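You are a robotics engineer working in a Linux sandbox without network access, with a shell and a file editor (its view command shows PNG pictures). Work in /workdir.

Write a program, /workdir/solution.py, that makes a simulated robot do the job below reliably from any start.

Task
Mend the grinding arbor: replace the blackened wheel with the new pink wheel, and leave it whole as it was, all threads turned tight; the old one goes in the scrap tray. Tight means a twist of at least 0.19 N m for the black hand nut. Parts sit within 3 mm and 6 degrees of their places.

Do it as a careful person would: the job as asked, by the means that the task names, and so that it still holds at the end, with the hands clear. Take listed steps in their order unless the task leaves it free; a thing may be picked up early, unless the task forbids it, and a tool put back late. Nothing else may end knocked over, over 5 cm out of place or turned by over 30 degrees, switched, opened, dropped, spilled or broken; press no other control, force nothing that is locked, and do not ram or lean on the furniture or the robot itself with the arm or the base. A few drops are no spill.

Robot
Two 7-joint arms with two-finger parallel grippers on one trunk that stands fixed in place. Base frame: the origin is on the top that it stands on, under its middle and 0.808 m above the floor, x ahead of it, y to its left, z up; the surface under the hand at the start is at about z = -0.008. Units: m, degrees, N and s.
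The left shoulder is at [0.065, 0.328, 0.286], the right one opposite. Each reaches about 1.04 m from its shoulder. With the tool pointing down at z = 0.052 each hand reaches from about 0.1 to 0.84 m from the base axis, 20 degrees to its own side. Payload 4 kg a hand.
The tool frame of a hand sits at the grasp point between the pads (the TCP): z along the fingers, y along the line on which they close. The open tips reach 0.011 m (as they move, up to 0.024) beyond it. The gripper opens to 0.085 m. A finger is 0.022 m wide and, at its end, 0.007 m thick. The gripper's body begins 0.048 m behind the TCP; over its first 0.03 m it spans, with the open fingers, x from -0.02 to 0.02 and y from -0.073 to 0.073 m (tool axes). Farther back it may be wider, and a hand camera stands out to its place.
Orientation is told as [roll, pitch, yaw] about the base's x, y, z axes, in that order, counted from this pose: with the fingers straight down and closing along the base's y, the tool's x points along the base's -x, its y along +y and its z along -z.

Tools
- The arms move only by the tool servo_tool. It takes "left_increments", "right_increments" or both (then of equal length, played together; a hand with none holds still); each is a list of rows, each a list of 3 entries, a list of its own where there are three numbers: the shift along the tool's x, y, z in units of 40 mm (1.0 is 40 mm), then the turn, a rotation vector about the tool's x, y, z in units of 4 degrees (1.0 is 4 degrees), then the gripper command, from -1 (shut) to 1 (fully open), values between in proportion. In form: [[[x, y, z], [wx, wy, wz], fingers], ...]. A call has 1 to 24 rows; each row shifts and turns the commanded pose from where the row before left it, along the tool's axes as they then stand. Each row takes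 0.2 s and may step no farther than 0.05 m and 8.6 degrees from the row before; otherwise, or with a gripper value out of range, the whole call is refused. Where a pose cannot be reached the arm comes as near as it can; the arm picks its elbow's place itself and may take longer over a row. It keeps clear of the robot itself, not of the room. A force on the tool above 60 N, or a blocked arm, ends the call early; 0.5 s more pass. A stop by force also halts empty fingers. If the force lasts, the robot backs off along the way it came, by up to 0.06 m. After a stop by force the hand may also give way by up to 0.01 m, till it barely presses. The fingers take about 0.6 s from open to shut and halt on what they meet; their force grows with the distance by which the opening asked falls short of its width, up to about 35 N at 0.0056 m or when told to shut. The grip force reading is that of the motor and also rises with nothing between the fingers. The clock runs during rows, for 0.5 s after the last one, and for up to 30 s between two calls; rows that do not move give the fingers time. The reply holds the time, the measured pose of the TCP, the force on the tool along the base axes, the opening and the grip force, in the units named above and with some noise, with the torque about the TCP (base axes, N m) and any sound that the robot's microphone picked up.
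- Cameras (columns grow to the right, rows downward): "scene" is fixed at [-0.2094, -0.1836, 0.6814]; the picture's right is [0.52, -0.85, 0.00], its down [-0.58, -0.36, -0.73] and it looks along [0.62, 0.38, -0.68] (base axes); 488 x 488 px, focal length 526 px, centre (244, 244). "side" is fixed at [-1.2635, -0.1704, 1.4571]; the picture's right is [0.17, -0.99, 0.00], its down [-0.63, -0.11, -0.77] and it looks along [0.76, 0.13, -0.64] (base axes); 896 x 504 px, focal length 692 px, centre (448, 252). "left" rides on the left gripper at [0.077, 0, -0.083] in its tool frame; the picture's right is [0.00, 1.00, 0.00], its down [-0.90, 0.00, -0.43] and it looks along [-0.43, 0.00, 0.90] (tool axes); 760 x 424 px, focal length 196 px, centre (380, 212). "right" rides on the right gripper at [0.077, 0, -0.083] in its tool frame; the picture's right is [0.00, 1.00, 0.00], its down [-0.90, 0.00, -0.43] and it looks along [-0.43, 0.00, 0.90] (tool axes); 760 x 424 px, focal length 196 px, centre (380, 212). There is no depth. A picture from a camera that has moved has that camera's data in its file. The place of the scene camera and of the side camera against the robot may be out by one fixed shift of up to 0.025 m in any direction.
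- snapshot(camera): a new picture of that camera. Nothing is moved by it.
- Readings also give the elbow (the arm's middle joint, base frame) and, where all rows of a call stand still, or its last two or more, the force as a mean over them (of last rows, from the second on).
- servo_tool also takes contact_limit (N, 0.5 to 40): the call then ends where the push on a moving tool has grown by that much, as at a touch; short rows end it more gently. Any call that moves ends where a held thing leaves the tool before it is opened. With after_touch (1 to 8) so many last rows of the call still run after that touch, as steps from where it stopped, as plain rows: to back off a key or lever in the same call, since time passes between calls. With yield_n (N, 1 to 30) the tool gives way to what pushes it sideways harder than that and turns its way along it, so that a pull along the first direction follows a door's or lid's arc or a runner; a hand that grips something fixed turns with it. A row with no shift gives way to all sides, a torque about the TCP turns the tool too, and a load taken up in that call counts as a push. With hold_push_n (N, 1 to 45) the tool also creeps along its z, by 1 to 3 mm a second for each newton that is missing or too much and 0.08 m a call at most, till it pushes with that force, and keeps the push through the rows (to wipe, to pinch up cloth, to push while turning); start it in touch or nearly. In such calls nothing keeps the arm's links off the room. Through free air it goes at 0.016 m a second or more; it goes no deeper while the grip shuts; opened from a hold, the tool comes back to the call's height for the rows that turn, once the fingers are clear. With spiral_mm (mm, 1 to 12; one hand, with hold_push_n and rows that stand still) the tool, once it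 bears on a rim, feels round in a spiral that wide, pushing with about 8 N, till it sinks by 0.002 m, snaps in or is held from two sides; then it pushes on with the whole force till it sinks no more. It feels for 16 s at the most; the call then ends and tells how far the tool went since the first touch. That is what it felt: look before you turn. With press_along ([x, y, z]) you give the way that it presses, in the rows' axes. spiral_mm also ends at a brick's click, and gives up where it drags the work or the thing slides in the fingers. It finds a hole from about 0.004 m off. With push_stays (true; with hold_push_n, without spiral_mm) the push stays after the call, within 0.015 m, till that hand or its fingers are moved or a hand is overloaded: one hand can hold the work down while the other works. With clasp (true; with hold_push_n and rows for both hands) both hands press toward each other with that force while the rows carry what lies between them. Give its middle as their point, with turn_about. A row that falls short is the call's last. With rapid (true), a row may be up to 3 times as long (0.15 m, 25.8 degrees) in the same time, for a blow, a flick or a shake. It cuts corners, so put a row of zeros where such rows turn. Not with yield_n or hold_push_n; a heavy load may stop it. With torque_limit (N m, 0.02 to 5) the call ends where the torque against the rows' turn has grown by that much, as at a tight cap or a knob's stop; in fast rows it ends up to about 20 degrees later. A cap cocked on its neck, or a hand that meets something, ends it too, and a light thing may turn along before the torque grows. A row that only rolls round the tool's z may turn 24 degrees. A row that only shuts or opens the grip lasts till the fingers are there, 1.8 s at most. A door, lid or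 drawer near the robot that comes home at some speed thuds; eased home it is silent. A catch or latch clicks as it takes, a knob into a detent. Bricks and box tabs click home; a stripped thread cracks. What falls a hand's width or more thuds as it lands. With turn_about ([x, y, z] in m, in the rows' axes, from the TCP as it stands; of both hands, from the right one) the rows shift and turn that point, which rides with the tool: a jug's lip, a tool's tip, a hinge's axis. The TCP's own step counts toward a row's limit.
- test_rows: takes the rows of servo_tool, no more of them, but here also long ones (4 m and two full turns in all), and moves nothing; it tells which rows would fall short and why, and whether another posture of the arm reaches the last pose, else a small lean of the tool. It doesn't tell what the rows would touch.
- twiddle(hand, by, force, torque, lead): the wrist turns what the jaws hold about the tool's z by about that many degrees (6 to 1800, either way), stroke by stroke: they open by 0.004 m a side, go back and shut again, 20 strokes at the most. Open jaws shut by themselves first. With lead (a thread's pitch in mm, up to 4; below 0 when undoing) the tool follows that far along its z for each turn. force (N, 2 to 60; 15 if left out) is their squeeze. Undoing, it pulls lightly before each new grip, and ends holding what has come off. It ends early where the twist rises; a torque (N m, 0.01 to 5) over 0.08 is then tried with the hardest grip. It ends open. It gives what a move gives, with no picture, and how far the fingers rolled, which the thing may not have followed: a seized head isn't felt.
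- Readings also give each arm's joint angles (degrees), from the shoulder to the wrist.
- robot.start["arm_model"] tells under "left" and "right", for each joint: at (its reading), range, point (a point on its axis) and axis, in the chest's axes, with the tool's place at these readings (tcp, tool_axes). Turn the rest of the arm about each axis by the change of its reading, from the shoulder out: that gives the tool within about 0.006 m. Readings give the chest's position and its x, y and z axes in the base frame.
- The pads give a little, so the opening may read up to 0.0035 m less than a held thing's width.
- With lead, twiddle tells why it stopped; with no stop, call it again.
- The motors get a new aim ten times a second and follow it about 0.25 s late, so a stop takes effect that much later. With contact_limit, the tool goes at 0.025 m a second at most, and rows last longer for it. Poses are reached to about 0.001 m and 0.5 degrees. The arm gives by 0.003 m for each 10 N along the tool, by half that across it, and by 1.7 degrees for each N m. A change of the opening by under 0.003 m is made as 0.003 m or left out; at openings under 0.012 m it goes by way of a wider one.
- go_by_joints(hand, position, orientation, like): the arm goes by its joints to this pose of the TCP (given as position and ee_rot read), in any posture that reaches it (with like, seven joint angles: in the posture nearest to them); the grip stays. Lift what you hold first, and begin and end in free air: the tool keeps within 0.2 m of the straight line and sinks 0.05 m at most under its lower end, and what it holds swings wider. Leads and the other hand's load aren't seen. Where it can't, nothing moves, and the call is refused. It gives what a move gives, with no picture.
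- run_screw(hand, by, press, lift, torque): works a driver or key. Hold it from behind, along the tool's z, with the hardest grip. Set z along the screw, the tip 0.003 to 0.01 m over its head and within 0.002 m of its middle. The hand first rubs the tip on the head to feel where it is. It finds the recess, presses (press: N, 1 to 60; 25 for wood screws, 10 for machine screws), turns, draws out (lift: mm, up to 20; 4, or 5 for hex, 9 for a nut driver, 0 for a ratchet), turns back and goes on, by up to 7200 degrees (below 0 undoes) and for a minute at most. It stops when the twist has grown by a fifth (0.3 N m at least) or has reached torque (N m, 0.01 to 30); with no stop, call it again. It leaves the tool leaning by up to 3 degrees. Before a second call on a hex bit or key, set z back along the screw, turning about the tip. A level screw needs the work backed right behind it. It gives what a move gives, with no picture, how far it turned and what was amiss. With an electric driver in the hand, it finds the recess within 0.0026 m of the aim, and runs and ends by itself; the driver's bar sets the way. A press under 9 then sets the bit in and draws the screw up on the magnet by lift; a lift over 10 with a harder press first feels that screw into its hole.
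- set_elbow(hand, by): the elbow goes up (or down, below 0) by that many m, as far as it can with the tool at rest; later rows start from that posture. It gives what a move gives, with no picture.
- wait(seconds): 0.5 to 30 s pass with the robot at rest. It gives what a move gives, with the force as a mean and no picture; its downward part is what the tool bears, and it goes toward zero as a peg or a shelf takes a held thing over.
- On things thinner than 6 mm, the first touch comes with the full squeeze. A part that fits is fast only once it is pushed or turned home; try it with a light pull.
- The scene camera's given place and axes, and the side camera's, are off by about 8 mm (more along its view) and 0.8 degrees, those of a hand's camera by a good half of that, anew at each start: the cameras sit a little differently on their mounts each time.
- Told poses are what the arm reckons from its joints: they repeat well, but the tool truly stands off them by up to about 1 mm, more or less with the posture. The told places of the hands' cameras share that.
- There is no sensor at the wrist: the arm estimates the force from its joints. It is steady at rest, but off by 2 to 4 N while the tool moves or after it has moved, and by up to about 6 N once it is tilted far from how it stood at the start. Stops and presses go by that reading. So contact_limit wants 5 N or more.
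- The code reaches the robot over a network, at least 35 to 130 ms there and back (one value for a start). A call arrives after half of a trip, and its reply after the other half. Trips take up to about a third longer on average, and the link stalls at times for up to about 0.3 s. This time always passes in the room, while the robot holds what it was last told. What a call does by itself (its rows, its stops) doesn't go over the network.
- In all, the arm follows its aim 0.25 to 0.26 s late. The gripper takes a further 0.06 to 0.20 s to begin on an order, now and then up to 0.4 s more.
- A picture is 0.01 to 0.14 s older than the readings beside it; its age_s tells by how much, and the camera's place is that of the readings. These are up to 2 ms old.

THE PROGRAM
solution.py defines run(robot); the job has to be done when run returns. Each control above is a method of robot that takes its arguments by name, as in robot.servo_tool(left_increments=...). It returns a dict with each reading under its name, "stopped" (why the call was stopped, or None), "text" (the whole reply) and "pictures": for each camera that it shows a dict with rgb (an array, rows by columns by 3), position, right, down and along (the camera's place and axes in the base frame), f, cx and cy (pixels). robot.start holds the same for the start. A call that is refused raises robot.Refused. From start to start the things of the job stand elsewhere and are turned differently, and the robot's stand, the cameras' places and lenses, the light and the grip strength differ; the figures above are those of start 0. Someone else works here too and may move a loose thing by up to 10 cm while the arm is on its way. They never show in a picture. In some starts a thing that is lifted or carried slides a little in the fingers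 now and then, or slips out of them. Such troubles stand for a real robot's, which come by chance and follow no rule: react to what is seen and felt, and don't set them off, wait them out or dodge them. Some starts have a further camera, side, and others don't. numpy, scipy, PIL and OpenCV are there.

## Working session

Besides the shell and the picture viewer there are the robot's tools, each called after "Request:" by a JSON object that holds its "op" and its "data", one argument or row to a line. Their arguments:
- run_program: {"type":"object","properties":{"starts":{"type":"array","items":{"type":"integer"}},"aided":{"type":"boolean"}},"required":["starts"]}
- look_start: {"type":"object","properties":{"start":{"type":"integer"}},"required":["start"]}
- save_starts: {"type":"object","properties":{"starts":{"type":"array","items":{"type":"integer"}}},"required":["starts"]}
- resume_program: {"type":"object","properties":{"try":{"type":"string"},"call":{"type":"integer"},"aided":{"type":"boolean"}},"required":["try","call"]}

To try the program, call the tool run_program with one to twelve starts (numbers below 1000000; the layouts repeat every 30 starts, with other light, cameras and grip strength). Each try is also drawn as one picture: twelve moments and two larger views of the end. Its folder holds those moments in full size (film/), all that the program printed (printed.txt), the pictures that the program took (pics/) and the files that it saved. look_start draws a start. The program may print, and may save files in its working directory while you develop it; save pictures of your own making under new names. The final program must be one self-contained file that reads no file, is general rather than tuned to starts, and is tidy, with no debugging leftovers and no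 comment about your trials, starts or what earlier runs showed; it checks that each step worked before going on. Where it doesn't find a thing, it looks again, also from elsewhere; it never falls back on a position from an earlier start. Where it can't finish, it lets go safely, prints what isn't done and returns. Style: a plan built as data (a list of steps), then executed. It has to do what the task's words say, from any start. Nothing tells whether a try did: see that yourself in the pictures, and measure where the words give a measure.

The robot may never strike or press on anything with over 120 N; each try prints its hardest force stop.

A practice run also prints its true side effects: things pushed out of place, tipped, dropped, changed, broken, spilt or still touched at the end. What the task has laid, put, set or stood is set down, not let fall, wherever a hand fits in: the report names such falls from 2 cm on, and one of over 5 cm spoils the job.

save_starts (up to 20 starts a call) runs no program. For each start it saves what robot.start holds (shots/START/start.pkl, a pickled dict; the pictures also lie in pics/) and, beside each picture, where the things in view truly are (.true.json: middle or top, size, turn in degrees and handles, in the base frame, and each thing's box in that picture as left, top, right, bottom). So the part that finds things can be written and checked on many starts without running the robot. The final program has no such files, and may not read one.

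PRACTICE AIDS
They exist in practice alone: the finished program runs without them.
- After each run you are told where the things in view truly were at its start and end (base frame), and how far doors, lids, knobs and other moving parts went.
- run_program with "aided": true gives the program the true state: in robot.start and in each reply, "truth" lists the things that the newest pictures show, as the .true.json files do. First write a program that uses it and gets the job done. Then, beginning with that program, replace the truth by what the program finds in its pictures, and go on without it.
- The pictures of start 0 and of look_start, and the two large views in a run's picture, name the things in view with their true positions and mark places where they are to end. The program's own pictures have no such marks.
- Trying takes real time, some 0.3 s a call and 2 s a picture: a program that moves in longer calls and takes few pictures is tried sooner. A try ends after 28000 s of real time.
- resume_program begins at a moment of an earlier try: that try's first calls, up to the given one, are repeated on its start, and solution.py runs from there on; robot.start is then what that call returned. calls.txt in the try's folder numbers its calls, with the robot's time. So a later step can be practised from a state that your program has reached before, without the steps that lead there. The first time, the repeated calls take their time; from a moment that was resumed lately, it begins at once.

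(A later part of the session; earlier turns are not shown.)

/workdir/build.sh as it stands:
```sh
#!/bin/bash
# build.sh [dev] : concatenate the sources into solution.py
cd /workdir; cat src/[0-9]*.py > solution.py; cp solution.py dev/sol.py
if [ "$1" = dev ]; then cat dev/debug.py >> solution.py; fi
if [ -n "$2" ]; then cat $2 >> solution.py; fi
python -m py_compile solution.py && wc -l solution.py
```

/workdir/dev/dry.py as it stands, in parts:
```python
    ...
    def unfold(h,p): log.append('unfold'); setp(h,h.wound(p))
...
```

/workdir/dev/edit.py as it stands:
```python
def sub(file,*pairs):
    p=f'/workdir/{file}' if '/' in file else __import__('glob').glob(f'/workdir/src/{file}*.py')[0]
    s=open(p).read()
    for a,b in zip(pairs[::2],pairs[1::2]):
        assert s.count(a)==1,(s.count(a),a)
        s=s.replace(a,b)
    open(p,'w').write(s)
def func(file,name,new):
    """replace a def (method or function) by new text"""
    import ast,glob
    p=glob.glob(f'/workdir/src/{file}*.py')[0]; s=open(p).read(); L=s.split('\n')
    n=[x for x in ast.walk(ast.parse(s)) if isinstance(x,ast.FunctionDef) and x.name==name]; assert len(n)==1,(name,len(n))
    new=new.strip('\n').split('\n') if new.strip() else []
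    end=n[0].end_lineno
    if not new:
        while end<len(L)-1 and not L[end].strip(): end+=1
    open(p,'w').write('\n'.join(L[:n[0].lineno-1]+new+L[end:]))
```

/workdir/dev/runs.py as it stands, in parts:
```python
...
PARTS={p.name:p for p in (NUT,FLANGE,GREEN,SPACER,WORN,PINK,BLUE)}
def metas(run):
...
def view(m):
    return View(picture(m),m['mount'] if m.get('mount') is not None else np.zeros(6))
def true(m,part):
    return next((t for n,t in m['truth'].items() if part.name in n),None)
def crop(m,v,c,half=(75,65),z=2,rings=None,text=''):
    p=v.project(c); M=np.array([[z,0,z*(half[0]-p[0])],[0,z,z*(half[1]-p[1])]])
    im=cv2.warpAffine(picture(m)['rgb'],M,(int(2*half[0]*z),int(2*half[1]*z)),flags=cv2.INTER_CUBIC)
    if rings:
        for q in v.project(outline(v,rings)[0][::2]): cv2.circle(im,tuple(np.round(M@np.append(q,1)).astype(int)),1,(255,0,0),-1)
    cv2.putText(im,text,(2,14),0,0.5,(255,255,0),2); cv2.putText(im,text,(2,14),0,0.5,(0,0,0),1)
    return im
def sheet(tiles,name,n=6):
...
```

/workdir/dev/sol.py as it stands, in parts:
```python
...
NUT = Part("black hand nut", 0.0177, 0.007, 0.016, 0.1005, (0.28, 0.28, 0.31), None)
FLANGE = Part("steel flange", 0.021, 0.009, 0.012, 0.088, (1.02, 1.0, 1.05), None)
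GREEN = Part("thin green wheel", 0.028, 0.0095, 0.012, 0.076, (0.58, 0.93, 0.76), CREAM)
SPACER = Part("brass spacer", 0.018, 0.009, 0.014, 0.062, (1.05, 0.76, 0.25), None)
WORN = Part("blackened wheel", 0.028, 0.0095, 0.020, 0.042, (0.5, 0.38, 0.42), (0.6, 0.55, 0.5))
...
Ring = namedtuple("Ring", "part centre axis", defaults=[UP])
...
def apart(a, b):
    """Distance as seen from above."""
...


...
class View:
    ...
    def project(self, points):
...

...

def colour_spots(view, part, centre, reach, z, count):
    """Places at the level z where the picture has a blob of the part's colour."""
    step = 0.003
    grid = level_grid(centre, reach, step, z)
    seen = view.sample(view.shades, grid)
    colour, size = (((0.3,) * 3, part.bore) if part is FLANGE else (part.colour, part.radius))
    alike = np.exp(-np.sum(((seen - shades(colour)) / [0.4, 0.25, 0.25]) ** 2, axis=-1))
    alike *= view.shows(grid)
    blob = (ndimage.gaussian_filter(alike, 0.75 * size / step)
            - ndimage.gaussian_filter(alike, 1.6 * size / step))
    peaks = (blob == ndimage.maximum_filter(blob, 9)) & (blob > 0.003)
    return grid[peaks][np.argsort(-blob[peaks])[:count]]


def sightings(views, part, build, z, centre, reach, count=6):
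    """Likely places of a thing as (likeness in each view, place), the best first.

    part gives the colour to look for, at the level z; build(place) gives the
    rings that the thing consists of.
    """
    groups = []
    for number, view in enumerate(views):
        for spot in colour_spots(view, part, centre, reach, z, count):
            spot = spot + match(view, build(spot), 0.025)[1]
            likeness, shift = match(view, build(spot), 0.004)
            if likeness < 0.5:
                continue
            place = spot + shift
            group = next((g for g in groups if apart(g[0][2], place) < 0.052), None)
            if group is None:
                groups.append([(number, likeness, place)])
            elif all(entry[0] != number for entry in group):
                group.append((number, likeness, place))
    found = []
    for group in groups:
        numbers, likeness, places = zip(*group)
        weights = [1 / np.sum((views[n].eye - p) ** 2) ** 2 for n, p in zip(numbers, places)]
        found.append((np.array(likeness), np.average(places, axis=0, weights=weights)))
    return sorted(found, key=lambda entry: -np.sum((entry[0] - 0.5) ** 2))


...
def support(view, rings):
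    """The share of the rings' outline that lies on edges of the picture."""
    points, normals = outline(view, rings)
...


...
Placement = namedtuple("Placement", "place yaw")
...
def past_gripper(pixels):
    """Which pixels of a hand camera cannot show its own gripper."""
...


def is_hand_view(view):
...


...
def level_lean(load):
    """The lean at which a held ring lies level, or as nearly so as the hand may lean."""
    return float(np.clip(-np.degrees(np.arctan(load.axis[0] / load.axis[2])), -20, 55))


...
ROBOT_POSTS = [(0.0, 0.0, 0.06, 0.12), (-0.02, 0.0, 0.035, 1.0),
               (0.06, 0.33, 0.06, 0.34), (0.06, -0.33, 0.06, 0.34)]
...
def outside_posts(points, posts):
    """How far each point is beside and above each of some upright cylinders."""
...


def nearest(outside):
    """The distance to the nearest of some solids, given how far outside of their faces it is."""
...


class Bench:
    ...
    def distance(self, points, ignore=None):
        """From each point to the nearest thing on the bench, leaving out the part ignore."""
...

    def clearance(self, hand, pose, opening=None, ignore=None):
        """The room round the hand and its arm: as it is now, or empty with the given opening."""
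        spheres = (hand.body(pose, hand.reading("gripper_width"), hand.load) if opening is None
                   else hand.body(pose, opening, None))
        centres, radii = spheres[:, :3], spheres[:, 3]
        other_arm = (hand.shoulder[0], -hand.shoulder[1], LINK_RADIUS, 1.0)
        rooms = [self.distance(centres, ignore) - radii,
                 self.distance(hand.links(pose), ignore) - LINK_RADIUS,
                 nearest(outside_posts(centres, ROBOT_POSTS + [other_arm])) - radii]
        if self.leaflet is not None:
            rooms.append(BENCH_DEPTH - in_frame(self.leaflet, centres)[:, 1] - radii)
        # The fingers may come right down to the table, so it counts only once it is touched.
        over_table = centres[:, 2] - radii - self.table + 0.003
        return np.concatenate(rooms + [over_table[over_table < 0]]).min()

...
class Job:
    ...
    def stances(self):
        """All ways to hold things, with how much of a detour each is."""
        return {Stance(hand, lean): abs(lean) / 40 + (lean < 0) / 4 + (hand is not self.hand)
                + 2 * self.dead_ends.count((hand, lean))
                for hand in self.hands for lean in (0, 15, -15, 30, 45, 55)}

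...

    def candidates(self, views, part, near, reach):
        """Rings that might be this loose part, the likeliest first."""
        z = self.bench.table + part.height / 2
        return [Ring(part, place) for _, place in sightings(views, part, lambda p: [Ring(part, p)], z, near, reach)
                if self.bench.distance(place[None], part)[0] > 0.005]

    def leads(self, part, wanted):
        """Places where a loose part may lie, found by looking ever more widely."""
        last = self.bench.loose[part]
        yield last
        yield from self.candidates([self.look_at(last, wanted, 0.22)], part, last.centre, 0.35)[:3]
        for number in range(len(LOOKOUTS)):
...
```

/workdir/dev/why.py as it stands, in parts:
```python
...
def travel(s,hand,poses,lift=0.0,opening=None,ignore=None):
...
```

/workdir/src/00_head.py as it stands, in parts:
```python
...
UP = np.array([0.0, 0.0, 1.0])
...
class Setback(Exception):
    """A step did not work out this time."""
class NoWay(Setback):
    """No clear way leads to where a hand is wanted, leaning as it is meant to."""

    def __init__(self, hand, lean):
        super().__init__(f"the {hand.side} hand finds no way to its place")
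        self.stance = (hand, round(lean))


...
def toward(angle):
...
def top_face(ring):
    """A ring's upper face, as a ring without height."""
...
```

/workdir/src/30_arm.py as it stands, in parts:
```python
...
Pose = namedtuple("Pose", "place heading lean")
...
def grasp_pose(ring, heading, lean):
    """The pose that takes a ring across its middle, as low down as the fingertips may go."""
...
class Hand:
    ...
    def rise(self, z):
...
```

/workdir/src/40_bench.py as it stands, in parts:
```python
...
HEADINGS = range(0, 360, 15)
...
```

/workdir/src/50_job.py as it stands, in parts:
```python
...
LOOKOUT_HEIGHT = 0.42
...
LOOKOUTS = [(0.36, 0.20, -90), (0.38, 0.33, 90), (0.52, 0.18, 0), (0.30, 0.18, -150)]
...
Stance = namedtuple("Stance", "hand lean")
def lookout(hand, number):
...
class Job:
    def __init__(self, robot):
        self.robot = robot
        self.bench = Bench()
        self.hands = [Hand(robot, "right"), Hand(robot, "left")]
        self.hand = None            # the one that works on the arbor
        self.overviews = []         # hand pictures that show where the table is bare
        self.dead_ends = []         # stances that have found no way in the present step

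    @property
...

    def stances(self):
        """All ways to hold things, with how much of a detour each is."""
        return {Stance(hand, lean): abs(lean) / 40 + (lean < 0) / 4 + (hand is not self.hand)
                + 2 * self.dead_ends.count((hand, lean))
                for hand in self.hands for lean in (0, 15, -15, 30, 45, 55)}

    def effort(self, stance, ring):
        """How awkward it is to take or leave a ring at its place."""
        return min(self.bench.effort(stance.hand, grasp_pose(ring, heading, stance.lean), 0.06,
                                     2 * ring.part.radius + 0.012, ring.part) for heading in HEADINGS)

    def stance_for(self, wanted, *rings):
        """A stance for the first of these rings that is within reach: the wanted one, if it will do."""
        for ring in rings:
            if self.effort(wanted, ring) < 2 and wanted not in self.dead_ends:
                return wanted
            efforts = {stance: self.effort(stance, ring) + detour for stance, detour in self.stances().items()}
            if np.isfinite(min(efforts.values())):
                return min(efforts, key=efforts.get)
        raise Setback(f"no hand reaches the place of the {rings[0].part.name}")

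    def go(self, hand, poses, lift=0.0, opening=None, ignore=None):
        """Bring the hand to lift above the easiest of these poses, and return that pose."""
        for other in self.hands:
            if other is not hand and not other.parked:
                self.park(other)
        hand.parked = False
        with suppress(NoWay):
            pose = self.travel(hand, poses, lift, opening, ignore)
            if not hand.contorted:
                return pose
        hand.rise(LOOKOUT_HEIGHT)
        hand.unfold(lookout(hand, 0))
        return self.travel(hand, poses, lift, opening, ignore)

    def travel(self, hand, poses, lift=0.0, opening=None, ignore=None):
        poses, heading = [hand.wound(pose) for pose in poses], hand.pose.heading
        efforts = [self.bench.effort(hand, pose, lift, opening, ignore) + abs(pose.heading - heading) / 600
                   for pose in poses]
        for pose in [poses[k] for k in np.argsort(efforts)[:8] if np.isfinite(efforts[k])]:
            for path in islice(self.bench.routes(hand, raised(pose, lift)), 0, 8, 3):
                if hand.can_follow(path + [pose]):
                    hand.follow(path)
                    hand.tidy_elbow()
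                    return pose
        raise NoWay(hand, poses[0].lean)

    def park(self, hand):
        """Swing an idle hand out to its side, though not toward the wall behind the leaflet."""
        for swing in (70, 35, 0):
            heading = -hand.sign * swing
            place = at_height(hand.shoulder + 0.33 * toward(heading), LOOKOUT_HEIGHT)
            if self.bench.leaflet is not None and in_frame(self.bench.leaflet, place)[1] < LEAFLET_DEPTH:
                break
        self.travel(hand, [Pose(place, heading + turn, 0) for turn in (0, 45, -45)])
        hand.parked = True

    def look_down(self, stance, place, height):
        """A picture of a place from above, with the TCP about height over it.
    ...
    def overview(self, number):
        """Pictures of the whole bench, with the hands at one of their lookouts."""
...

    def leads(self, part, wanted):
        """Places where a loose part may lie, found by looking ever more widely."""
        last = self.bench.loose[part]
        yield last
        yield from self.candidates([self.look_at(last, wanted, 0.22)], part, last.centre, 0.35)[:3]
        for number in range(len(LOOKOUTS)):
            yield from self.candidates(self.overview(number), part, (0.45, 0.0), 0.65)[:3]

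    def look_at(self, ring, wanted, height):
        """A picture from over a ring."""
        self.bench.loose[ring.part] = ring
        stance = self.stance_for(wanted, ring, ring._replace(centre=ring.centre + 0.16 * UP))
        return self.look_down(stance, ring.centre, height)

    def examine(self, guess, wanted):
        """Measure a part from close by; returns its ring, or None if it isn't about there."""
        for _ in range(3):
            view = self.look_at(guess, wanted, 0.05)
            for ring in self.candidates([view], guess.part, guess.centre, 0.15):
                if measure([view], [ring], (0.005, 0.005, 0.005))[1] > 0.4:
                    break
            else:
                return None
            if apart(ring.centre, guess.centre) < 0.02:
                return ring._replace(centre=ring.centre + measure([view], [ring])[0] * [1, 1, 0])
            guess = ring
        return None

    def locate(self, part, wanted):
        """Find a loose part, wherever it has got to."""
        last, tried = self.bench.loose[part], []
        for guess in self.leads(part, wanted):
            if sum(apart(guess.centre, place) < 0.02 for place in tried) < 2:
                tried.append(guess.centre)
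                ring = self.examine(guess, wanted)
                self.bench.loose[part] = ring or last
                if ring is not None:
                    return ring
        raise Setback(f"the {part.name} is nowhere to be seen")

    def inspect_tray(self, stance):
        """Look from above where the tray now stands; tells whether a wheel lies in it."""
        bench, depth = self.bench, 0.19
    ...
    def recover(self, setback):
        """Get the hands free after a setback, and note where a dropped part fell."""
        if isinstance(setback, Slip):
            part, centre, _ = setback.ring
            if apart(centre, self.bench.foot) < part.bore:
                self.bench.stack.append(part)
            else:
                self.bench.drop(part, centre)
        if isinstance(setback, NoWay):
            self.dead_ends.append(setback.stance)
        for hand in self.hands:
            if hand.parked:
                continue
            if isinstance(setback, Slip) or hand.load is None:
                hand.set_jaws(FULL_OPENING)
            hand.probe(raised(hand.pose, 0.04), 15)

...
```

```bash
cd /workdir/dev && python - <<'EOF'
from edit import *
sub('30','-20, 55))','-20, 65))')
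sub('50','(0, 15, -15, 30, 45, 55)','(0, 15, -15, 30, 45, 55, 65)')
sub('10','''def colour_spots(view, part, centre, reach, z, count):
    """Places at the level z where the picture has a blob of the part's colour."""''','''def colour_spots(view, part, centre, reach, z):
    """Places at the level z where the picture has a blob of the part's colour, the best first."""''',
'[np.argsort(-blob[peaks])[:count]]','[np.argsort(-blob[peaks])]',
'def sightings(views, part, build, z, centre, reach, count=6):','def sightings(views, part, build, z, centre, reach, possible=lambda view, place: True):',
'''    rings that the thing consists of.
''','''    rings that the thing consists of; possible tells whether a view can show it at a place.
''','''        for spot in colour_spots(view, part, centre, reach, z, count):
''','''        spots = (spot for spot in colour_spots(view, part, centre, reach, z) if possible(view, spot))
        for spot in islice(spots, 6):
''')
sub('40','''    def clearance(self, hand''','''    def in_sight(self, eye, place, part):
        """Whether a part has room to lie at a place, and nothing known would hide it from eye."""
        line = np.linspace(place, eye, 40)
        gaps = np.minimum(self.distance(line, part), nearest(outside_posts(line, ROBOT_POSTS)))
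        return gaps[0] > 0.005 and gaps.min() > 0

    def clearance(self, hand''')
func('50','candidates','''
    def candidates(self, views, part, near, reach):
        """Rings that might be this loose part, the likeliest first."""
        def possible(view, place):
            on_gripper = is_hand_view(view) and not past_gripper(view.project(place))
            return self.bench.in_sight(view.eye, place, part) and (not on_gripper or apart(place, near) < 0.05)

        z = self.bench.table + part.height / 2
        return [Ring(part, place)
                for _, place in sightings(views, part, lambda p: [Ring(part, p)], z, near, reach, possible)]
''')
EOF
cd /workdir && ./build.sh && cd dev && cat >> runs.py <<'EOF'
def job_of(m):
    class R: start={}
    job=Job(R()); b=job.bench; b.foot=m['foot']; b.table=m['table']; b.stack=[PARTS[n] for n in m['stack']]
    b.loose={PARTS[n]:Ring(PARTS[n],c,a) for n,(c,a) in m['loose'].items()}; b.tray=Placement(*m['tray']); b.leaflet=m['leaflet'] and Placement(*m['leaflet'])
    return job
EOF
cat > t_wide.py <<'EOF'
from runs import *
import sol
M=[m for m in metas('015_start39') if 'leads/overview' in m['where']]
groups=[]
for m in M:
    if m['cam']=='right': groups.append([])
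    groups[-1].append(m)
S=[]; f=sol.sightings
def spy(*a): S[:]=f(*a); return S
sol.sightings=spy
for g in groups[:4]:
    V=[view(m) for m in g]; job=job_of(g[0]); print()
    for part in (NUT,FLANGE,SPACER,GREEN,WORN):
        t=next((true(m,part) for m in g if true(m,part)),None)
        job.candidates(V,part,(0.45,0),0.65)
        print('  ',part.name[:10],' | '.join(f"{'*' if t and apart(t[0],p)<0.04 else ''}{(p[:2]*100).astype(int)} {(l*100).astype(int)}" for l,p in S[:4]).replace('  ',' '))
t=true(groups[0][2],FLANGE)
sheet([crop(m,view(m),np.array(t[0]),half=(30,30),z=4) for g in groups[:3] for m in g],'wide',6)
EOF
python t_wide.py
```

```text
1603 solution.py

   black hand *[51 9] [93 91 92] | [40 40] [59] | [59 12] [57] | [ 3 -26] [54]
   steel flan [48 10] [86 85] | *[61 11] [78 70 72] | [-17  0] [57] | [ 0 -27] [50 54]
   brass spac 
   thin green *[47 -6] [78]
   blackened  [48 10] [60] | [37 41] [50]

   black hand *[48 10] [91 92] | [40 40] [58] | [59 12] [57] | [ 3 -26] [55]
   steel flan [48 10] [86 85] | *[59 12] [70 72] | [ 0 -27] [51 55] | [74 36] [51]
   brass spac 
   thin green *[44 -5] [55] | [84 -9] [55]
   blackened  [48 10] [60] | [37 41] [51]

   black hand *[51 9] [89 96 90 92] | [40 40] [59] | [59 12] [56] | [-11 -54] [52]
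   steel flan [48 10] [85 85] | *[61 11] [69 73 70 71] | [ 0 -27] [53 58] | [-22  3] [55]
   brass spac 
   thin green *[47 -6] [75 76]
   blackened  [48 10] [60] | [37 41] [51] | [-21 15] [50] | [76 38] [50]

   black hand *[51 9] [88 92 91 92] | [40 40] [59] | [59 12] [58] | [ 30 -12] [56]
   steel flan [48 10] [86 85] | *[61 11] [53 70 72] | [ 0 -27] [52 59] | [ 30 -12] [52]
   brass spac 
   thin green *[47 -6] [68 79]
   blackened  [48 10] [60] | [37 41] [51]
```

View /workdir/pics/wide.png

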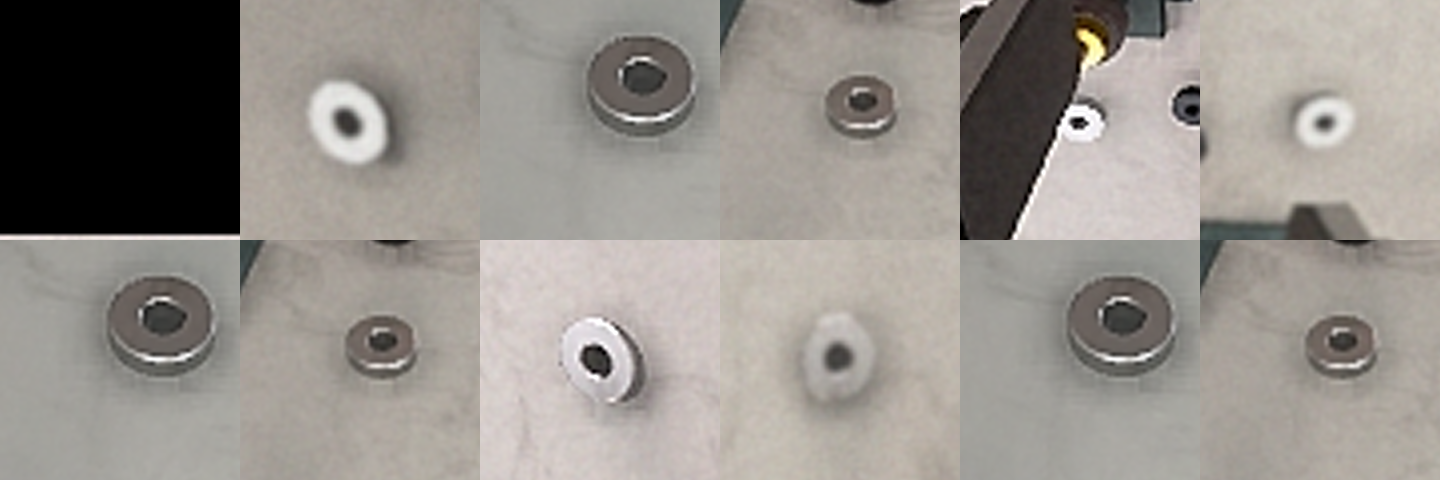

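```bash
cd /workdir/dev && python - <<'EOF'
from edit import *
sub('00','''    """No clear way leads to where a hand is wanted, leaning as it is meant to."""

    def __init__(self, hand, lean):
        super().__init__(f"the {hand.side} hand finds no way to its place")
        self.stance = (hand, round(lean))
''','''    """No clear way leads to where a hand is wanted."""
''')
func('50','stances','''
    def stances(self):
        """All ways to hold things, with how much of a detour each is."""
        return {Stance(hand, lean): abs(lean) / 40 + (lean < 0) / 4 + (hand is not self.hand)
                for hand in self.hands for lean in (0, 15, -15, 30, 45, 55, 65)}
''')
func('50','effort','''
    def effort(self, stance, ring):
        """How awkward it is to take or leave a ring at its place."""
        failures = sum(failed == stance and apart(place, ring.centre) < 0.05 for failed, place in self.dead_ends)
        return 2 * failures + min(self.bench.effort(stance.hand, grasp_pose(ring, heading, stance.lean), 0.06,
                                                    2 * ring.part.radius + 0.012, ring.part) for heading in HEADINGS)
''')
func('50','go','''
    def go(self, hand, poses, lift=0.0, opening=None, ignore=None):
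        """Bring the hand to lift above the easiest of these poses, and return that pose."""
        for other in self.hands:
            if other is not hand and not other.parked:
                self.park(other)
        hand.parked = False
        pose = self.travel(hand, poses, lift, opening, ignore)
        if pose is None or hand.contorted:
            hand.rise(LOOKOUT_HEIGHT)
            hand.unfold(lookout(hand, 0))
            pose = self.travel(hand, poses, lift, opening, ignore)
        if pose is None:
            self.dead_ends.append((Stance(hand, round(poses[0].lean)), np.mean([p.place for p in poses], axis=0)))
            raise NoWay(f"the {hand.side} hand finds no way to its place")
        return pose
''')
sub('50','''            if self.effort(wanted, ring) < 2 and wanted not in self.dead_ends:
''','''            if self.effort(wanted, ring) < 2:
''','''        raise NoWay(hand, poses[0].lean)''','''        return None''',
'''    def travel(self, hand, poses, lift=0.0, opening=None, ignore=None):
''','''    def travel(self, hand, poses, lift=0.0, opening=None, ignore=None):
        """Like go, but only in the arm's present posture; returns None where no way is clear."""
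''','''        self.dead_ends = []         # stances that have found no way in the present step
''','''        self.dead_ends = []         # (stance, place) to which no way was found
''','''        if isinstance(setback, NoWay):
            self.dead_ends.append(setback.stance)
''','','raise Setback(f"no hand reaches','raise NoWay(f"no hand reaches',
'''        self.travel(hand, [Pose(place, heading + turn, 0) for turn in (0, 45, -45)])
''','''        if self.travel(hand, [Pose(place, heading + turn, 0) for turn in (0, 45, -45)]) is None:
            hand.rise(LOOKOUT_HEIGHT)
            hand.unfold(Pose(place, heading, 0))
''')
func('50','leads','''
    def leads(self, part, wanted):
        """Places where a loose part may lie, found by looking ever more widely."""
        last = self.bench.loose[part]
        yield last
        for reach, angle in [(0.0, 0), (0.13, 0), (0.13, 120), (0.13, 240)]:
            with suppress(NoWay):
                view = self.look_at(last._replace(centre=last.centre + reach * toward(angle)), wanted, 0.22)
                yield from self.candidates([view], part, last.centre, 0.35)[:2]
        for number in range(len(LOOKOUTS)):
            yield from self.candidates(self.overview(number), part, (0.6, 0.0), 0.55)[:3]
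''')
func('50','look_at','''
    def look_at(self, ring, wanted, height):
        """A picture from over a ring."""
        stance = self.stance_for(wanted, ring, ring._replace(centre=ring.centre + 0.16 * UP))
        return self.look_down(stance, ring.centre, height)
''')
func('50','locate','''
    def locate(self, part, wanted):
        """Find a loose part, wherever it has got to."""
        tried = []
        for guess in self.leads(part, wanted):
            if sum(apart(guess.centre, place) < 0.02 for place in tried) < 2:
                tried.append(guess.centre)
                with suppress(NoWay):
                    ring = self.examine(guess, wanted)
                    if ring is not None:
                        self.bench.loose[part] = ring
                        return ring
        raise Setback(f"the {part.name} is nowhere to be seen")
''')
EOF
cd /workdir && ./build.sh && OMP_NUM_THREADS=1 python dev/dry.py "[0]" && ./build.sh dev
```

```text
1605 solution.py
30 of 30 ok; troubled 0
1670 solution.py
```

```bash
cd /workdir && for s in 35 38 41; do grep -B22 'SETBACK.*shifted' runs/015_start$s/log.txt | grep -E 'sight_load [-0-9]|slide_down|set_down/probe' | cut -c1-150; echo; done; cd dev; cat > t_slide.py <<'EOF'
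from runs import *
D=[]
for run in sorted(os.listdir('/workdir/runs')):
  if not run.startswith(tuple(sys.argv[1:])): continue
  for m in metas(run):
    if m.get('load') and 'sight_load' in m['where']:
        part=PARTS[m['load'][0]]; t=true(m,part)
        R=m['axes']; ring=Ring(part,m['pose'][0]+R@m['load'][1],R@m['load'][2]); v=view(m)
        d=R.T@(np.array(t[0])-ring.centre)*1000 if t else np.full(3,np.nan)
        zs=np.arange(-0.005,0.012,0.00025)
        a=zs[np.argmax([support(v,[ring._replace(centre=ring.centre+z*R[:,2])]) for z in zs])]*1000
        b=zs[np.argmax([support(v,[top_face(ring._replace(centre=ring.centre+z*R[:,2]))]) for z in zs])]*1000
        if 'take_up' in m['where']: ref=(d,a,b)
        else:
            D.append((a-ref[1],b-ref[2]))
            if max(abs(a-ref[1]),abs(b-ref[2]))>0.6 or np.nanmax(np.append(abs(d-ref[0]),0))>1.5: print(run,part.name,'true',d-ref[0],'tilt',t and t[1],f'outline {a-ref[1]:.2f} face {b-ref[2]:.2f}')
print(len(D))
EOF
python t_slide.py 015
```

```text
> sight_load -0.75
> sight_load 6.5
374 526s r put_on/lay_aside/set_down/probe [81.1 -100.3 29.2] [0.1 -0.4 -179.8] F [0.6 0.2 1.9] Tz 0.10 w 41.5 g 34 [24 51 13 84 -14 47 -6] TOUCH

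> sight_load 0.25
> sight_load 2.0
317 504s l put_on/lay_aside/set_down/probe [-40.3 120.2 26.3] [0.1 0.1 164.9] F [-0.9 -0.1 2.7] Tz 0.18 w 35.7 g 42 [23 45 -2 98 3 36 -12] TOUCH

> sight_load -0.25
> sight_load 2.0
346 516s r put_on/lay_aside/set_down/probe [-100.2 -38.5 28. ] [0. -0.2 -105. ] F [-2.3 -1.3 -0.6] Tz 0.12 w 35.6 g 40 [40 42 4 107 -5 32 42] TOUCH

015_start33 steel flange true [0.2 0.1 1.1] tilt 0 outline 1.00 face 0.00
015_start35 steel flange true [0.2 0.9 4.9] tilt 0 outline 7.25 face 6.25
015_start35 steel flange true [ 0.7  0.3 -0.9] tilt 1 outline 1.00 face 0.00
015_start36 brass spacer true [-0.3 -0.2 -0.4] tilt 0 outline -0.50 face -0.75
015_start36 steel flange true [-0.3  0.8  0.1] tilt 0 outline -0.50 face -1.75
015_start38 brass spacer true [ 0.1 -0.1  1.4] tilt 0 outline 1.75 face 2.25
015_start41 brass spacer true [-0.4 -0.   3.4] tilt 1 outline 2.25 face 2.50
015_start41 brass spacer true [0.8 1.4 0.8] tilt 0 outline 1.00 face 1.50
015_start41 steel flange true [-0.1  0.6  0.2] tilt 0 outline -0.75 face -0.50
015_start43 brass spacer true [0.2 0.7 0.7] tilt 0 outline 0.75 face 0.50
015_start43 steel flange true [0.1 0.7 0.1] tilt 1 outline -0.50 face 8.75
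015_start56 pink wheel true [ 0.2 -0.7 -0.2] tilt 0 outline 0.50 face 0.75
015_start56 thin green wheel true [-0.3 -1.  -0.1] tilt 0 outline -0.75 face -1.00
015_start59 black hand nut true [ 0.2 -0.9 -0.2] tilt 1 outline -0.75 face -0.75
53
```

Request:
{"op": "run_program", "data": {
  "starts": [69,70,72,74,75,76,77,79,81,82,83,84],
  "aided": true
}}

```text
start 69: the program ran to its end; ended at 841 s after 554 calls; force stops 0; side effects: none; picture: runs/016_start69/film.png
truly, at the start (base frame, m): pink wheel middle [0.789, 0.085, 0.005], turned -49.0 degrees; wide brass spacer middle [0.575, -0.027, 0.064], turned 178.0 degrees; thin green wheel middle [0.575, -0.027, 0.077], turned 178.0 degrees; steel flange middle [0.575, -0.027, 0.089], turned 178.0 degrees; black hand nut middle [0.575, -0.027, 0.103], turned 178.0 degrees; blackened wheel middle [0.575, -0.027, 0.047], turned 178.0 degrees; scrap top [0.36, 0.066, -0.001], turned 176.0 degrees; leaflet middle [0.505, -0.232, 0.127], turned 169.0 degrees; scrap tray middle [0.36, 0.066, 0.01], turned 176.0 degrees
truly, at the end (base frame, m): pink wheel middle [0.575, -0.027, 0.047], turned -54.0 degrees; wide brass spacer middle [0.575, -0.027, 0.064], turned 178.0 degrees; thin green wheel middle [0.575, -0.027, 0.077], turned 179.0 degrees; steel flange middle [0.575, -0.027, 0.089], turned 178.0 degrees; black hand nut middle [0.575, -0.027, 0.103], turned 149.0 degrees; blackened wheel middle [0.36, 0.066, 0.009], turned 152.0 degrees; scrap top [0.36, 0.066, -0.001], turned 176.0 degrees; leaflet middle [0.505, -0.232, 0.127], turned 169.0 degrees
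While trying to start the hand nut on its thread: the black hand nut sticks on the spindle.
The arbor is mended and the blackened wheel is in the scrap tray.
calls 554 real 652s cpu 11s

start 70: the program ran to its end; ended at 723 s after 467 calls; force stops 0; side effects: none; picture: runs/016_start70/film.png
truly, at the start (base frame, m): pink wheel middle [0.663, 0.124, 0.009], turned -40.0 degrees; wide brass spacer middle [0.543, -0.043, 0.068], turned 173.0 degrees; thin green wheel middle [0.543, -0.043, 0.081], turned 173.0 degrees; steel flange middle [0.543, -0.043, 0.093], turned 173.0 degrees; black hand nut middle [0.543, -0.043, 0.108], turned 173.0 degrees; blackened wheel middle [0.543, -0.043, 0.051], turned 173.0 degrees; scrap top [0.304, 0.011, 0.003], turned -153.0 degrees; leaflet middle [0.471, -0.216, 0.132], turned 172.0 degrees; scrap tray middle [0.304, 0.011, 0.014], turned -153.0 degrees
truly, at the end (base frame, m): pink wheel middle [0.543, -0.043, 0.051], turned -108.0 degrees; wide brass spacer middle [0.544, -0.043, 0.068], turned 173.0 degrees; thin green wheel middle [0.543, -0.043, 0.081], turned 173.0 degrees; steel flange middle [0.544, -0.043, 0.093], turned -93.0 degrees; black hand nut middle [0.543, -0.043, 0.108], turned -51.0 degrees; blackened wheel middle [0.305, 0.011, 0.013], turned -177.0 degrees; scrap top [0.304, 0.011, 0.003], turned -153.0 degrees; leaflet middle [0.471, -0.216, 0.132], turned 172.0 degrees
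The arbor is mended and the blackened wheel is in the scrap tray.
calls 467 real 543s cpu 11s

start 72: the program ran to its end; ended at 869 s after 553 calls; force stops 0; side effects: none; picture: runs/016_start72/film.png
truly, at the start (base frame, m): pink wheel middle [0.746, -0.025, 0.007], turned 10.0 degrees; thin green wheel middle [0.565, 0.011, 0.079], turned -177.0 degrees; steel flange middle [0.565, 0.011, 0.091], turned -177.0 degrees; black hand nut middle [0.565, 0.011, 0.105], turned -177.0 degrees; blackened wheel middle [0.565, 0.011, 0.049], turned -177.0 degrees; scrap top [0.361, -0.052, 0.001], turned 169.0 degrees; leaflet middle [0.558, -0.328, 0.129], turned -167.0 degrees; scrap tray middle [0.361, -0.052, 0.012], turned 169.0 degrees
truly, at the end (base frame, m): pink wheel middle [0.565, 0.012, 0.049], turned 22.0 degrees; thin green wheel middle [0.565, 0.011, 0.079], turned -162.0 degrees; steel flange middle [0.565, 0.012, 0.091], turned 108.0 degrees; black hand nut middle [0.565, 0.011, 0.105], turned -56.0 degrees; blackened wheel middle [0.361, -0.053, 0.011], turned 159.0 degrees; scrap top [0.361, -0.052, 0.001], turned 169.0 degrees; leaflet middle [0.558, -0.328, 0.129], turned -167.0 degrees
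While trying to put the blackened wheel in the scrap tray: the blackened wheel slipped out of the fingers.
While trying to put the spacer back: the brass spacer has shifted in the fingers and needs a new grasp.
The arbor is mended and the blackened wheel is in the scrap tray.
calls 553 real 653s cpu 12s

start 74: the program ran to its end; ended at 831 s after 552 calls; force stops 0; side effects: none; picture: runs/016_start74/film.png
truly, at the start (base frame, m): pink wheel middle [0.666, 0.025, 0.001], turned 32.0 degrees; thin green wheel middle [0.573, -0.08, 0.073], turned 170.0 degrees; steel flange middle [0.573, -0.08, 0.085], turned 170.0 degrees; black hand nut middle [0.573, -0.08, 0.1], turned 170.0 degrees; blackened wheel middle [0.573, -0.08, 0.043], turned 170.0 degrees; scrap top [0.344, -0.007, -0.005], turned -176.0 degrees; leaflet middle [0.484, -0.263, 0.124], turned 162.0 degrees; scrap tray middle [0.344, -0.007, 0.006], turned -176.0 degrees
truly, at the end (base frame, m): pink wheel middle [0.573, -0.08, 0.043], turned 24.0 degrees; thin green wheel middle [0.573, -0.08, 0.073], turned -116.0 degrees; steel flange middle [0.573, -0.08, 0.085], turned -176.0 degrees; black hand nut middle [0.573, -0.08, 0.1], turned -178.0 degrees; blackened wheel middle [0.345, -0.008, 0.005], turned -155.0 degrees; scrap top [0.344, -0.007, -0.005], turned -176.0 degrees; leaflet middle [0.484, -0.263, 0.124], turned 162.0 degrees
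While trying to take off the spacer: the brass spacer slipped out of the fingers.
While trying to put the blackened wheel in the scrap tray: the blackened wheel slipped out of the fingers.
The arbor is mended and the blackened wheel is in the scrap tray.
calls 552 real 621s cpu 12s

start 75: the program ran to its end; ended at 859 s after 571 calls; force stops 0; side effects: none; picture: runs/016_start75/film.png
truly, at the start (base frame, m): pink wheel middle [0.798, 0.119, 0.009], turned 77.0 degrees; thin green wheel middle [0.57, -0.027, 0.081], turned 177.0 degrees; steel flange middle [0.57, -0.027, 0.093], turned 177.0 degrees; black hand nut middle [0.57, -0.027, 0.107], turned 177.0 degrees; blackened wheel middle [0.57, -0.027, 0.051], turned 177.0 degrees; scrap top [0.272, 0.069, 0.003], turned 177.0 degrees; leaflet middle [0.663, -0.343, 0.131], turned 162.0 degrees; scrap tray middle [0.272, 0.069, 0.014], turned 177.0 degrees
truly, at the end (base frame, m): pink wheel middle [0.57, -0.027, 0.051], turned 48.0 degrees; thin green wheel middle [0.571, -0.027, 0.081], turned -123.0 degrees; steel flange middle [0.57, -0.027, 0.093], turned 177.0 degrees; black hand nut middle [0.57, -0.027, 0.107], turned 156.0 degrees; blackened wheel middle [0.272, 0.069, 0.013], turned -169.0 degrees; scrap top [0.272, 0.069, 0.003], turned 177.0 degrees; leaflet middle [0.663, -0.343, 0.131], turned 162.0 degrees
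While trying to put the spacer back: the brass spacer has shifted in the fingers and needs a new grasp.
The arbor is mended and the blackened wheel is in the scrap tray.
calls 571 real 638s cpu 12s

start 76: the program ran to its end; ended at 759 s after 486 calls; force stops 0; side effects: none; picture: runs/016_start76/film.png
truly, at the start (base frame, m): pink wheel middle [0.25, -0.023, 0.001], turned 126.0 degrees; wide brass spacer middle [0.377, -0.064, 0.06], turned -13.0 degrees; thin green wheel middle [0.377, -0.064, 0.073], turned -13.0 degrees; steel flange middle [0.377, -0.064, 0.085], turned -13.0 degrees; black hand nut middle [0.377, -0.064, 0.099], turned -13.0 degrees; blackened wheel middle [0.377, -0.064, 0.043], turned -13.0 degrees; scrap top [0.604, -0.1, -0.005], turned -4.0 degrees; leaflet middle [0.494, 0.18, 0.124], turned -1.0 degrees; scrap tray middle [0.604, -0.1, 0.006], turned -4.0 degrees; coarse blue wheel middle [0.127, 0.056, -0.001], turned -13.0 degrees
truly, at the end (base frame, m): pink wheel middle [0.377, -0.064, 0.043], turned 122.0 degrees; wide brass spacer middle [0.377, -0.064, 0.06], turned -13.0 degrees; thin green wheel middle [0.377, -0.064, 0.073], turned -13.0 degrees; steel flange middle [0.377, -0.064, 0.085], turned -103.0 degrees; black hand nut middle [0.377, -0.064, 0.099], turned 23.0 degrees; blackened wheel middle [0.604, -0.101, 0.005], turned -8.0 degrees; scrap top [0.604, -0.1, -0.005], turned -4.0 degrees; leaflet middle [0.494, 0.18, 0.124], turned -1.0 degrees
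The arbor is mended and the blackened wheel is in the scrap tray.
calls 486 real 577s cpu 11s

start 77: the program ran to its end; ended at 683 s after 467 calls; force stops 0; side effects: none; picture: runs/016_start77/film.png
truly, at the start (base frame, m): pink wheel middle [0.272, 0.057, 0.007], turned 20.0 degrees; thin green wheel middle [0.433, 0.041, 0.079], turned 10.0 degrees; steel flange middle [0.433, 0.041, 0.091], turned 10.0 degrees; black hand nut middle [0.433, 0.041, 0.105], turned 10.0 degrees; blackened wheel middle [0.433, 0.041, 0.049], turned 10.0 degrees; scrap top [0.641, 0.081, 0.001], turned 38.0 degrees; leaflet middle [0.449, 0.259, 0.129], turned 6.0 degrees
truly, at the end (base frame, m): pink wheel middle [0.433, 0.041, 0.049], turned 27.0 degrees; wide brass spacer middle [0.433, 0.041, 0.066], turned 100.0 degrees; thin green wheel middle [0.433, 0.041, 0.079], turned -4.0 degrees; steel flange middle [0.433, 0.041, 0.091], turned -49.0 degrees; black hand nut middle [0.433, 0.041, 0.105], turned 107.0 degrees; blackened wheel middle [0.642, 0.081, 0.011], turned 33.0 degrees; scrap top [0.641, 0.081, 0.001], turned 38.0 degrees; leaflet middle [0.449, 0.259, 0.129], turned 6.0 degrees
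The arbor is mended and the blackened wheel is in the scrap tray.
calls 467 real 532s cpu 10s

start 79: the program ran to its end; ended at 842 s after 565 calls; force stops 0; side effects: none; picture: runs/016_start79/film.png
truly, at the start (base frame, m): pink wheel middle [0.17, 0.319, 0.003], turned 51.0 degrees; wide brass spacer middle [0.237, 0.095, 0.062], turned -80.0 degrees; thin green wheel middle [0.237, 0.095, 0.075], turned -80.0 degrees; steel flange middle [0.237, 0.095, 0.087], turned -80.0 degrees; black hand nut middle [0.237, 0.095, 0.101], turned -80.0 degrees; blackened wheel middle [0.237, 0.095, 0.045], turned -80.0 degrees; scrap top [0.311, -0.181, -0.003], turned -105.0 degrees; leaflet middle [0.499, 0.264, 0.126], turned -76.0 degrees; scrap tray middle [0.311, -0.181, 0.008], turned -105.0 degrees; coarse blue wheel middle [0.25, 0.371, 0.001], turned -80.0 degrees
truly, at the end (base frame, m): pink wheel middle [0.237, 0.095, 0.045], turned 59.0 degrees; wide brass spacer middle [0.237, 0.095, 0.062], turned -80.0 degrees; thin green wheel middle [0.237, 0.095, 0.075], turned -95.0 degrees; steel flange middle [0.237, 0.095, 0.087], turned -65.0 degrees; black hand nut middle [0.237, 0.095, 0.101], turned 42.0 degrees; blackened wheel middle [0.312, -0.18, 0.007], turned -72.0 degrees; scrap top [0.311, -0.181, -0.003], turned -105.0 degrees
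The arbor is mended and the blackened wheel is in the scrap tray.
calls 565 real 632s cpu 14s

start 81: the program ran to its end; ended at 763 s after 529 calls; force stops 0; side effects: none; picture: runs/016_start81/film.png
truly, at the start (base frame, m): pink wheel middle [0.219, -0.039, 0.008], turned 102.0 degrees; thin green wheel middle [0.424, 0.063, 0.08], turned 12.0 degrees; steel flange middle [0.424, 0.063, 0.092], turned 12.0 degrees; black hand nut middle [0.424, 0.063, 0.107], turned 12.0 degrees; blackened wheel middle [0.424, 0.063, 0.05], turned 12.0 degrees; scrap top [0.628, -0.008, 0.002], turned -7.0 degrees; leaflet middle [0.443, 0.334, 0.131], turned 12.0 degrees; coarse blue wheel middle [0.147, 0.065, 0.006], turned 12.0 degrees; scrap tray middle [0.628, -0.008, 0.013], turned -7.0 degrees
truly, at the end (base frame, m): pink wheel middle [0.424, 0.063, 0.05], turned 167.0 degrees; wide brass spacer middle [0.424, 0.062, 0.067], turned 13.0 degrees; thin green wheel middle [0.424, 0.062, 0.08], turned -17.0 degrees; steel flange middle [0.424, 0.062, 0.092], turned 12.0 degrees; black hand nut middle [0.424, 0.063, 0.107], turned 133.0 degrees; blackened wheel middle [0.628, -0.007, 0.012], turned -11.0 degrees; scrap top [0.628, -0.008, 0.002], turned -7.0 degrees; leaflet middle [0.443, 0.334, 0.131], turned 12.0 degrees
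While trying to put on the pink wheel: the pink wheel has shifted in the fingers and needs a new grasp.
The arbor is mended and the blackened wheel is in the scrap tray.
calls 529 real 593s cpu 11s

start 82: the program ran to its end; ended at 751 s after 491 calls; force stops 0; side effects: none; picture: runs/016_start82/film.png
truly, at the start (base frame, m): pink wheel middle [0.178, 0.176, 0.003], turned 42.0 degrees; thin green wheel middle [0.247, 0.071, 0.075], turned -83.0 degrees; steel flange middle [0.247, 0.071, 0.087], turned -83.0 degrees; black hand nut middle [0.247, 0.071, 0.102], turned -83.0 degrees; blackened wheel middle [0.247, 0.071, 0.045], turned -83.0 degrees; scrap top [0.225, -0.151, -0.003], turned -116.0 degrees; leaflet middle [0.543, 0.209, 0.126], turned -88.0 degrees; scrap tray middle [0.225, -0.151, 0.008], turned -116.0 degrees; coarse blue wheel middle [0.274, 0.346, 0.001], turned -83.0 degrees
truly, at the end (base frame, m): pink wheel middle [0.247, 0.071, 0.045], turned 32.0 degrees; wide brass spacer middle [0.247, 0.071, 0.062], turned -83.0 degrees; thin green wheel middle [0.247, 0.071, 0.075], turned -83.0 degrees; steel flange middle [0.247, 0.071, 0.087], turned -83.0 degrees; black hand nut middle [0.247, 0.071, 0.102], turned -50.0 degrees; blackened wheel middle [0.225, -0.15, 0.007], turned -73.0 degrees; scrap top [0.225, -0.151, -0.003], turned -116.0 degrees
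The arbor is mended and the blackened wheel is in the scrap tray.
calls 491 real 581s cpu 11s

start 83: the program ran to its end; ended at 943 s after 622 calls; force stops 0; side effects: none; picture: runs/016_start83/film.png
truly, at the start (base frame, m): pink wheel middle [0.62, 0.043, 0.002], turned -14.0 degrees; thin green wheel middle [0.507, -0.006, 0.074], turned 179.0 degrees; steel flange middle [0.507, -0.006, 0.086], turned 179.0 degrees; black hand nut middle [0.507, -0.006, 0.101], turned 179.0 degrees; blackened wheel middle [0.507, -0.006, 0.044], turned 179.0 degrees; scrap top [0.246, 0.031, -0.004], turned -171.0 degrees; leaflet middle [0.533, -0.268, 0.125], turned 166.0 degrees; scrap tray middle [0.246, 0.031, 0.007], turned -171.0 degrees; coarse blue wheel middle [0.775, -0.072, 0.0], turned 179.0 degrees
truly, at the end (base frame, m): pink wheel middle [0.507, -0.007, 0.044], turned -36.0 degrees; thin green wheel middle [0.507, -0.007, 0.074], turned 180.0 degrees; steel flange middle [0.507, -0.006, 0.086], turned 179.0 degrees; black hand nut middle [0.507, -0.006, 0.101], turned -98.0 degrees; blackened wheel middle [0.246, 0.031, 0.006], turned 171.0 degrees; scrap top [0.246, 0.031, -0.004], turned -171.0 degrees; leaflet middle [0.533, -0.268, 0.125], turned 166.0 degrees
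While trying to start the hand nut on its thread: the black hand nut sticks on the spindle.
While trying to start the hand nut on its thread: the black hand nut sticks on the spindle.
While trying to start the hand nut on its thread: the black hand nut sticks on the spindle.
The arbor is mended and the blackened wheel is in the scrap tray.
calls 622 real 720s cpu 11s

start 84: the program ran to its end; ended at 709 s after 469 calls; force stops 0; side effects: none; picture: runs/016_start84/film.png
truly, at the start (base frame, m): pink wheel middle [0.681, -0.015, 0.009], turned -91.0 degrees; thin green wheel middle [0.541, -0.06, 0.081], turned 170.0 degrees; steel flange middle [0.541, -0.06, 0.093], turned 170.0 degrees; black hand nut middle [0.541, -0.06, 0.107], turned 170.0 degrees; blackened wheel middle [0.541, -0.06, 0.051], turned 170.0 degrees; scrap top [0.281, -0.041, 0.003], turned 150.0 degrees; leaflet middle [0.576, -0.281, 0.132], turned 170.0 degrees; scrap tray middle [0.281, -0.041, 0.014], turned 150.0 degrees
truly, at the end (base frame, m): pink wheel middle [0.541, -0.06, 0.051], turned -77.0 degrees; thin green wheel middle [0.541, -0.06, 0.081], turned 171.0 degrees; steel flange middle [0.541, -0.06, 0.093], turned -85.0 degrees; black hand nut middle [0.541, -0.06, 0.107], turned -80.0 degrees; blackened wheel middle [0.281, -0.04, 0.013], turned 171.0 degrees; scrap top [0.281, -0.041, 0.003], turned 150.0 degrees; leaflet middle [0.576, -0.281, 0.132], turned 170.0 degrees
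The arbor is mended and the blackened wheel is in the scrap tray.
calls 469 real 536s cpu 11s
```

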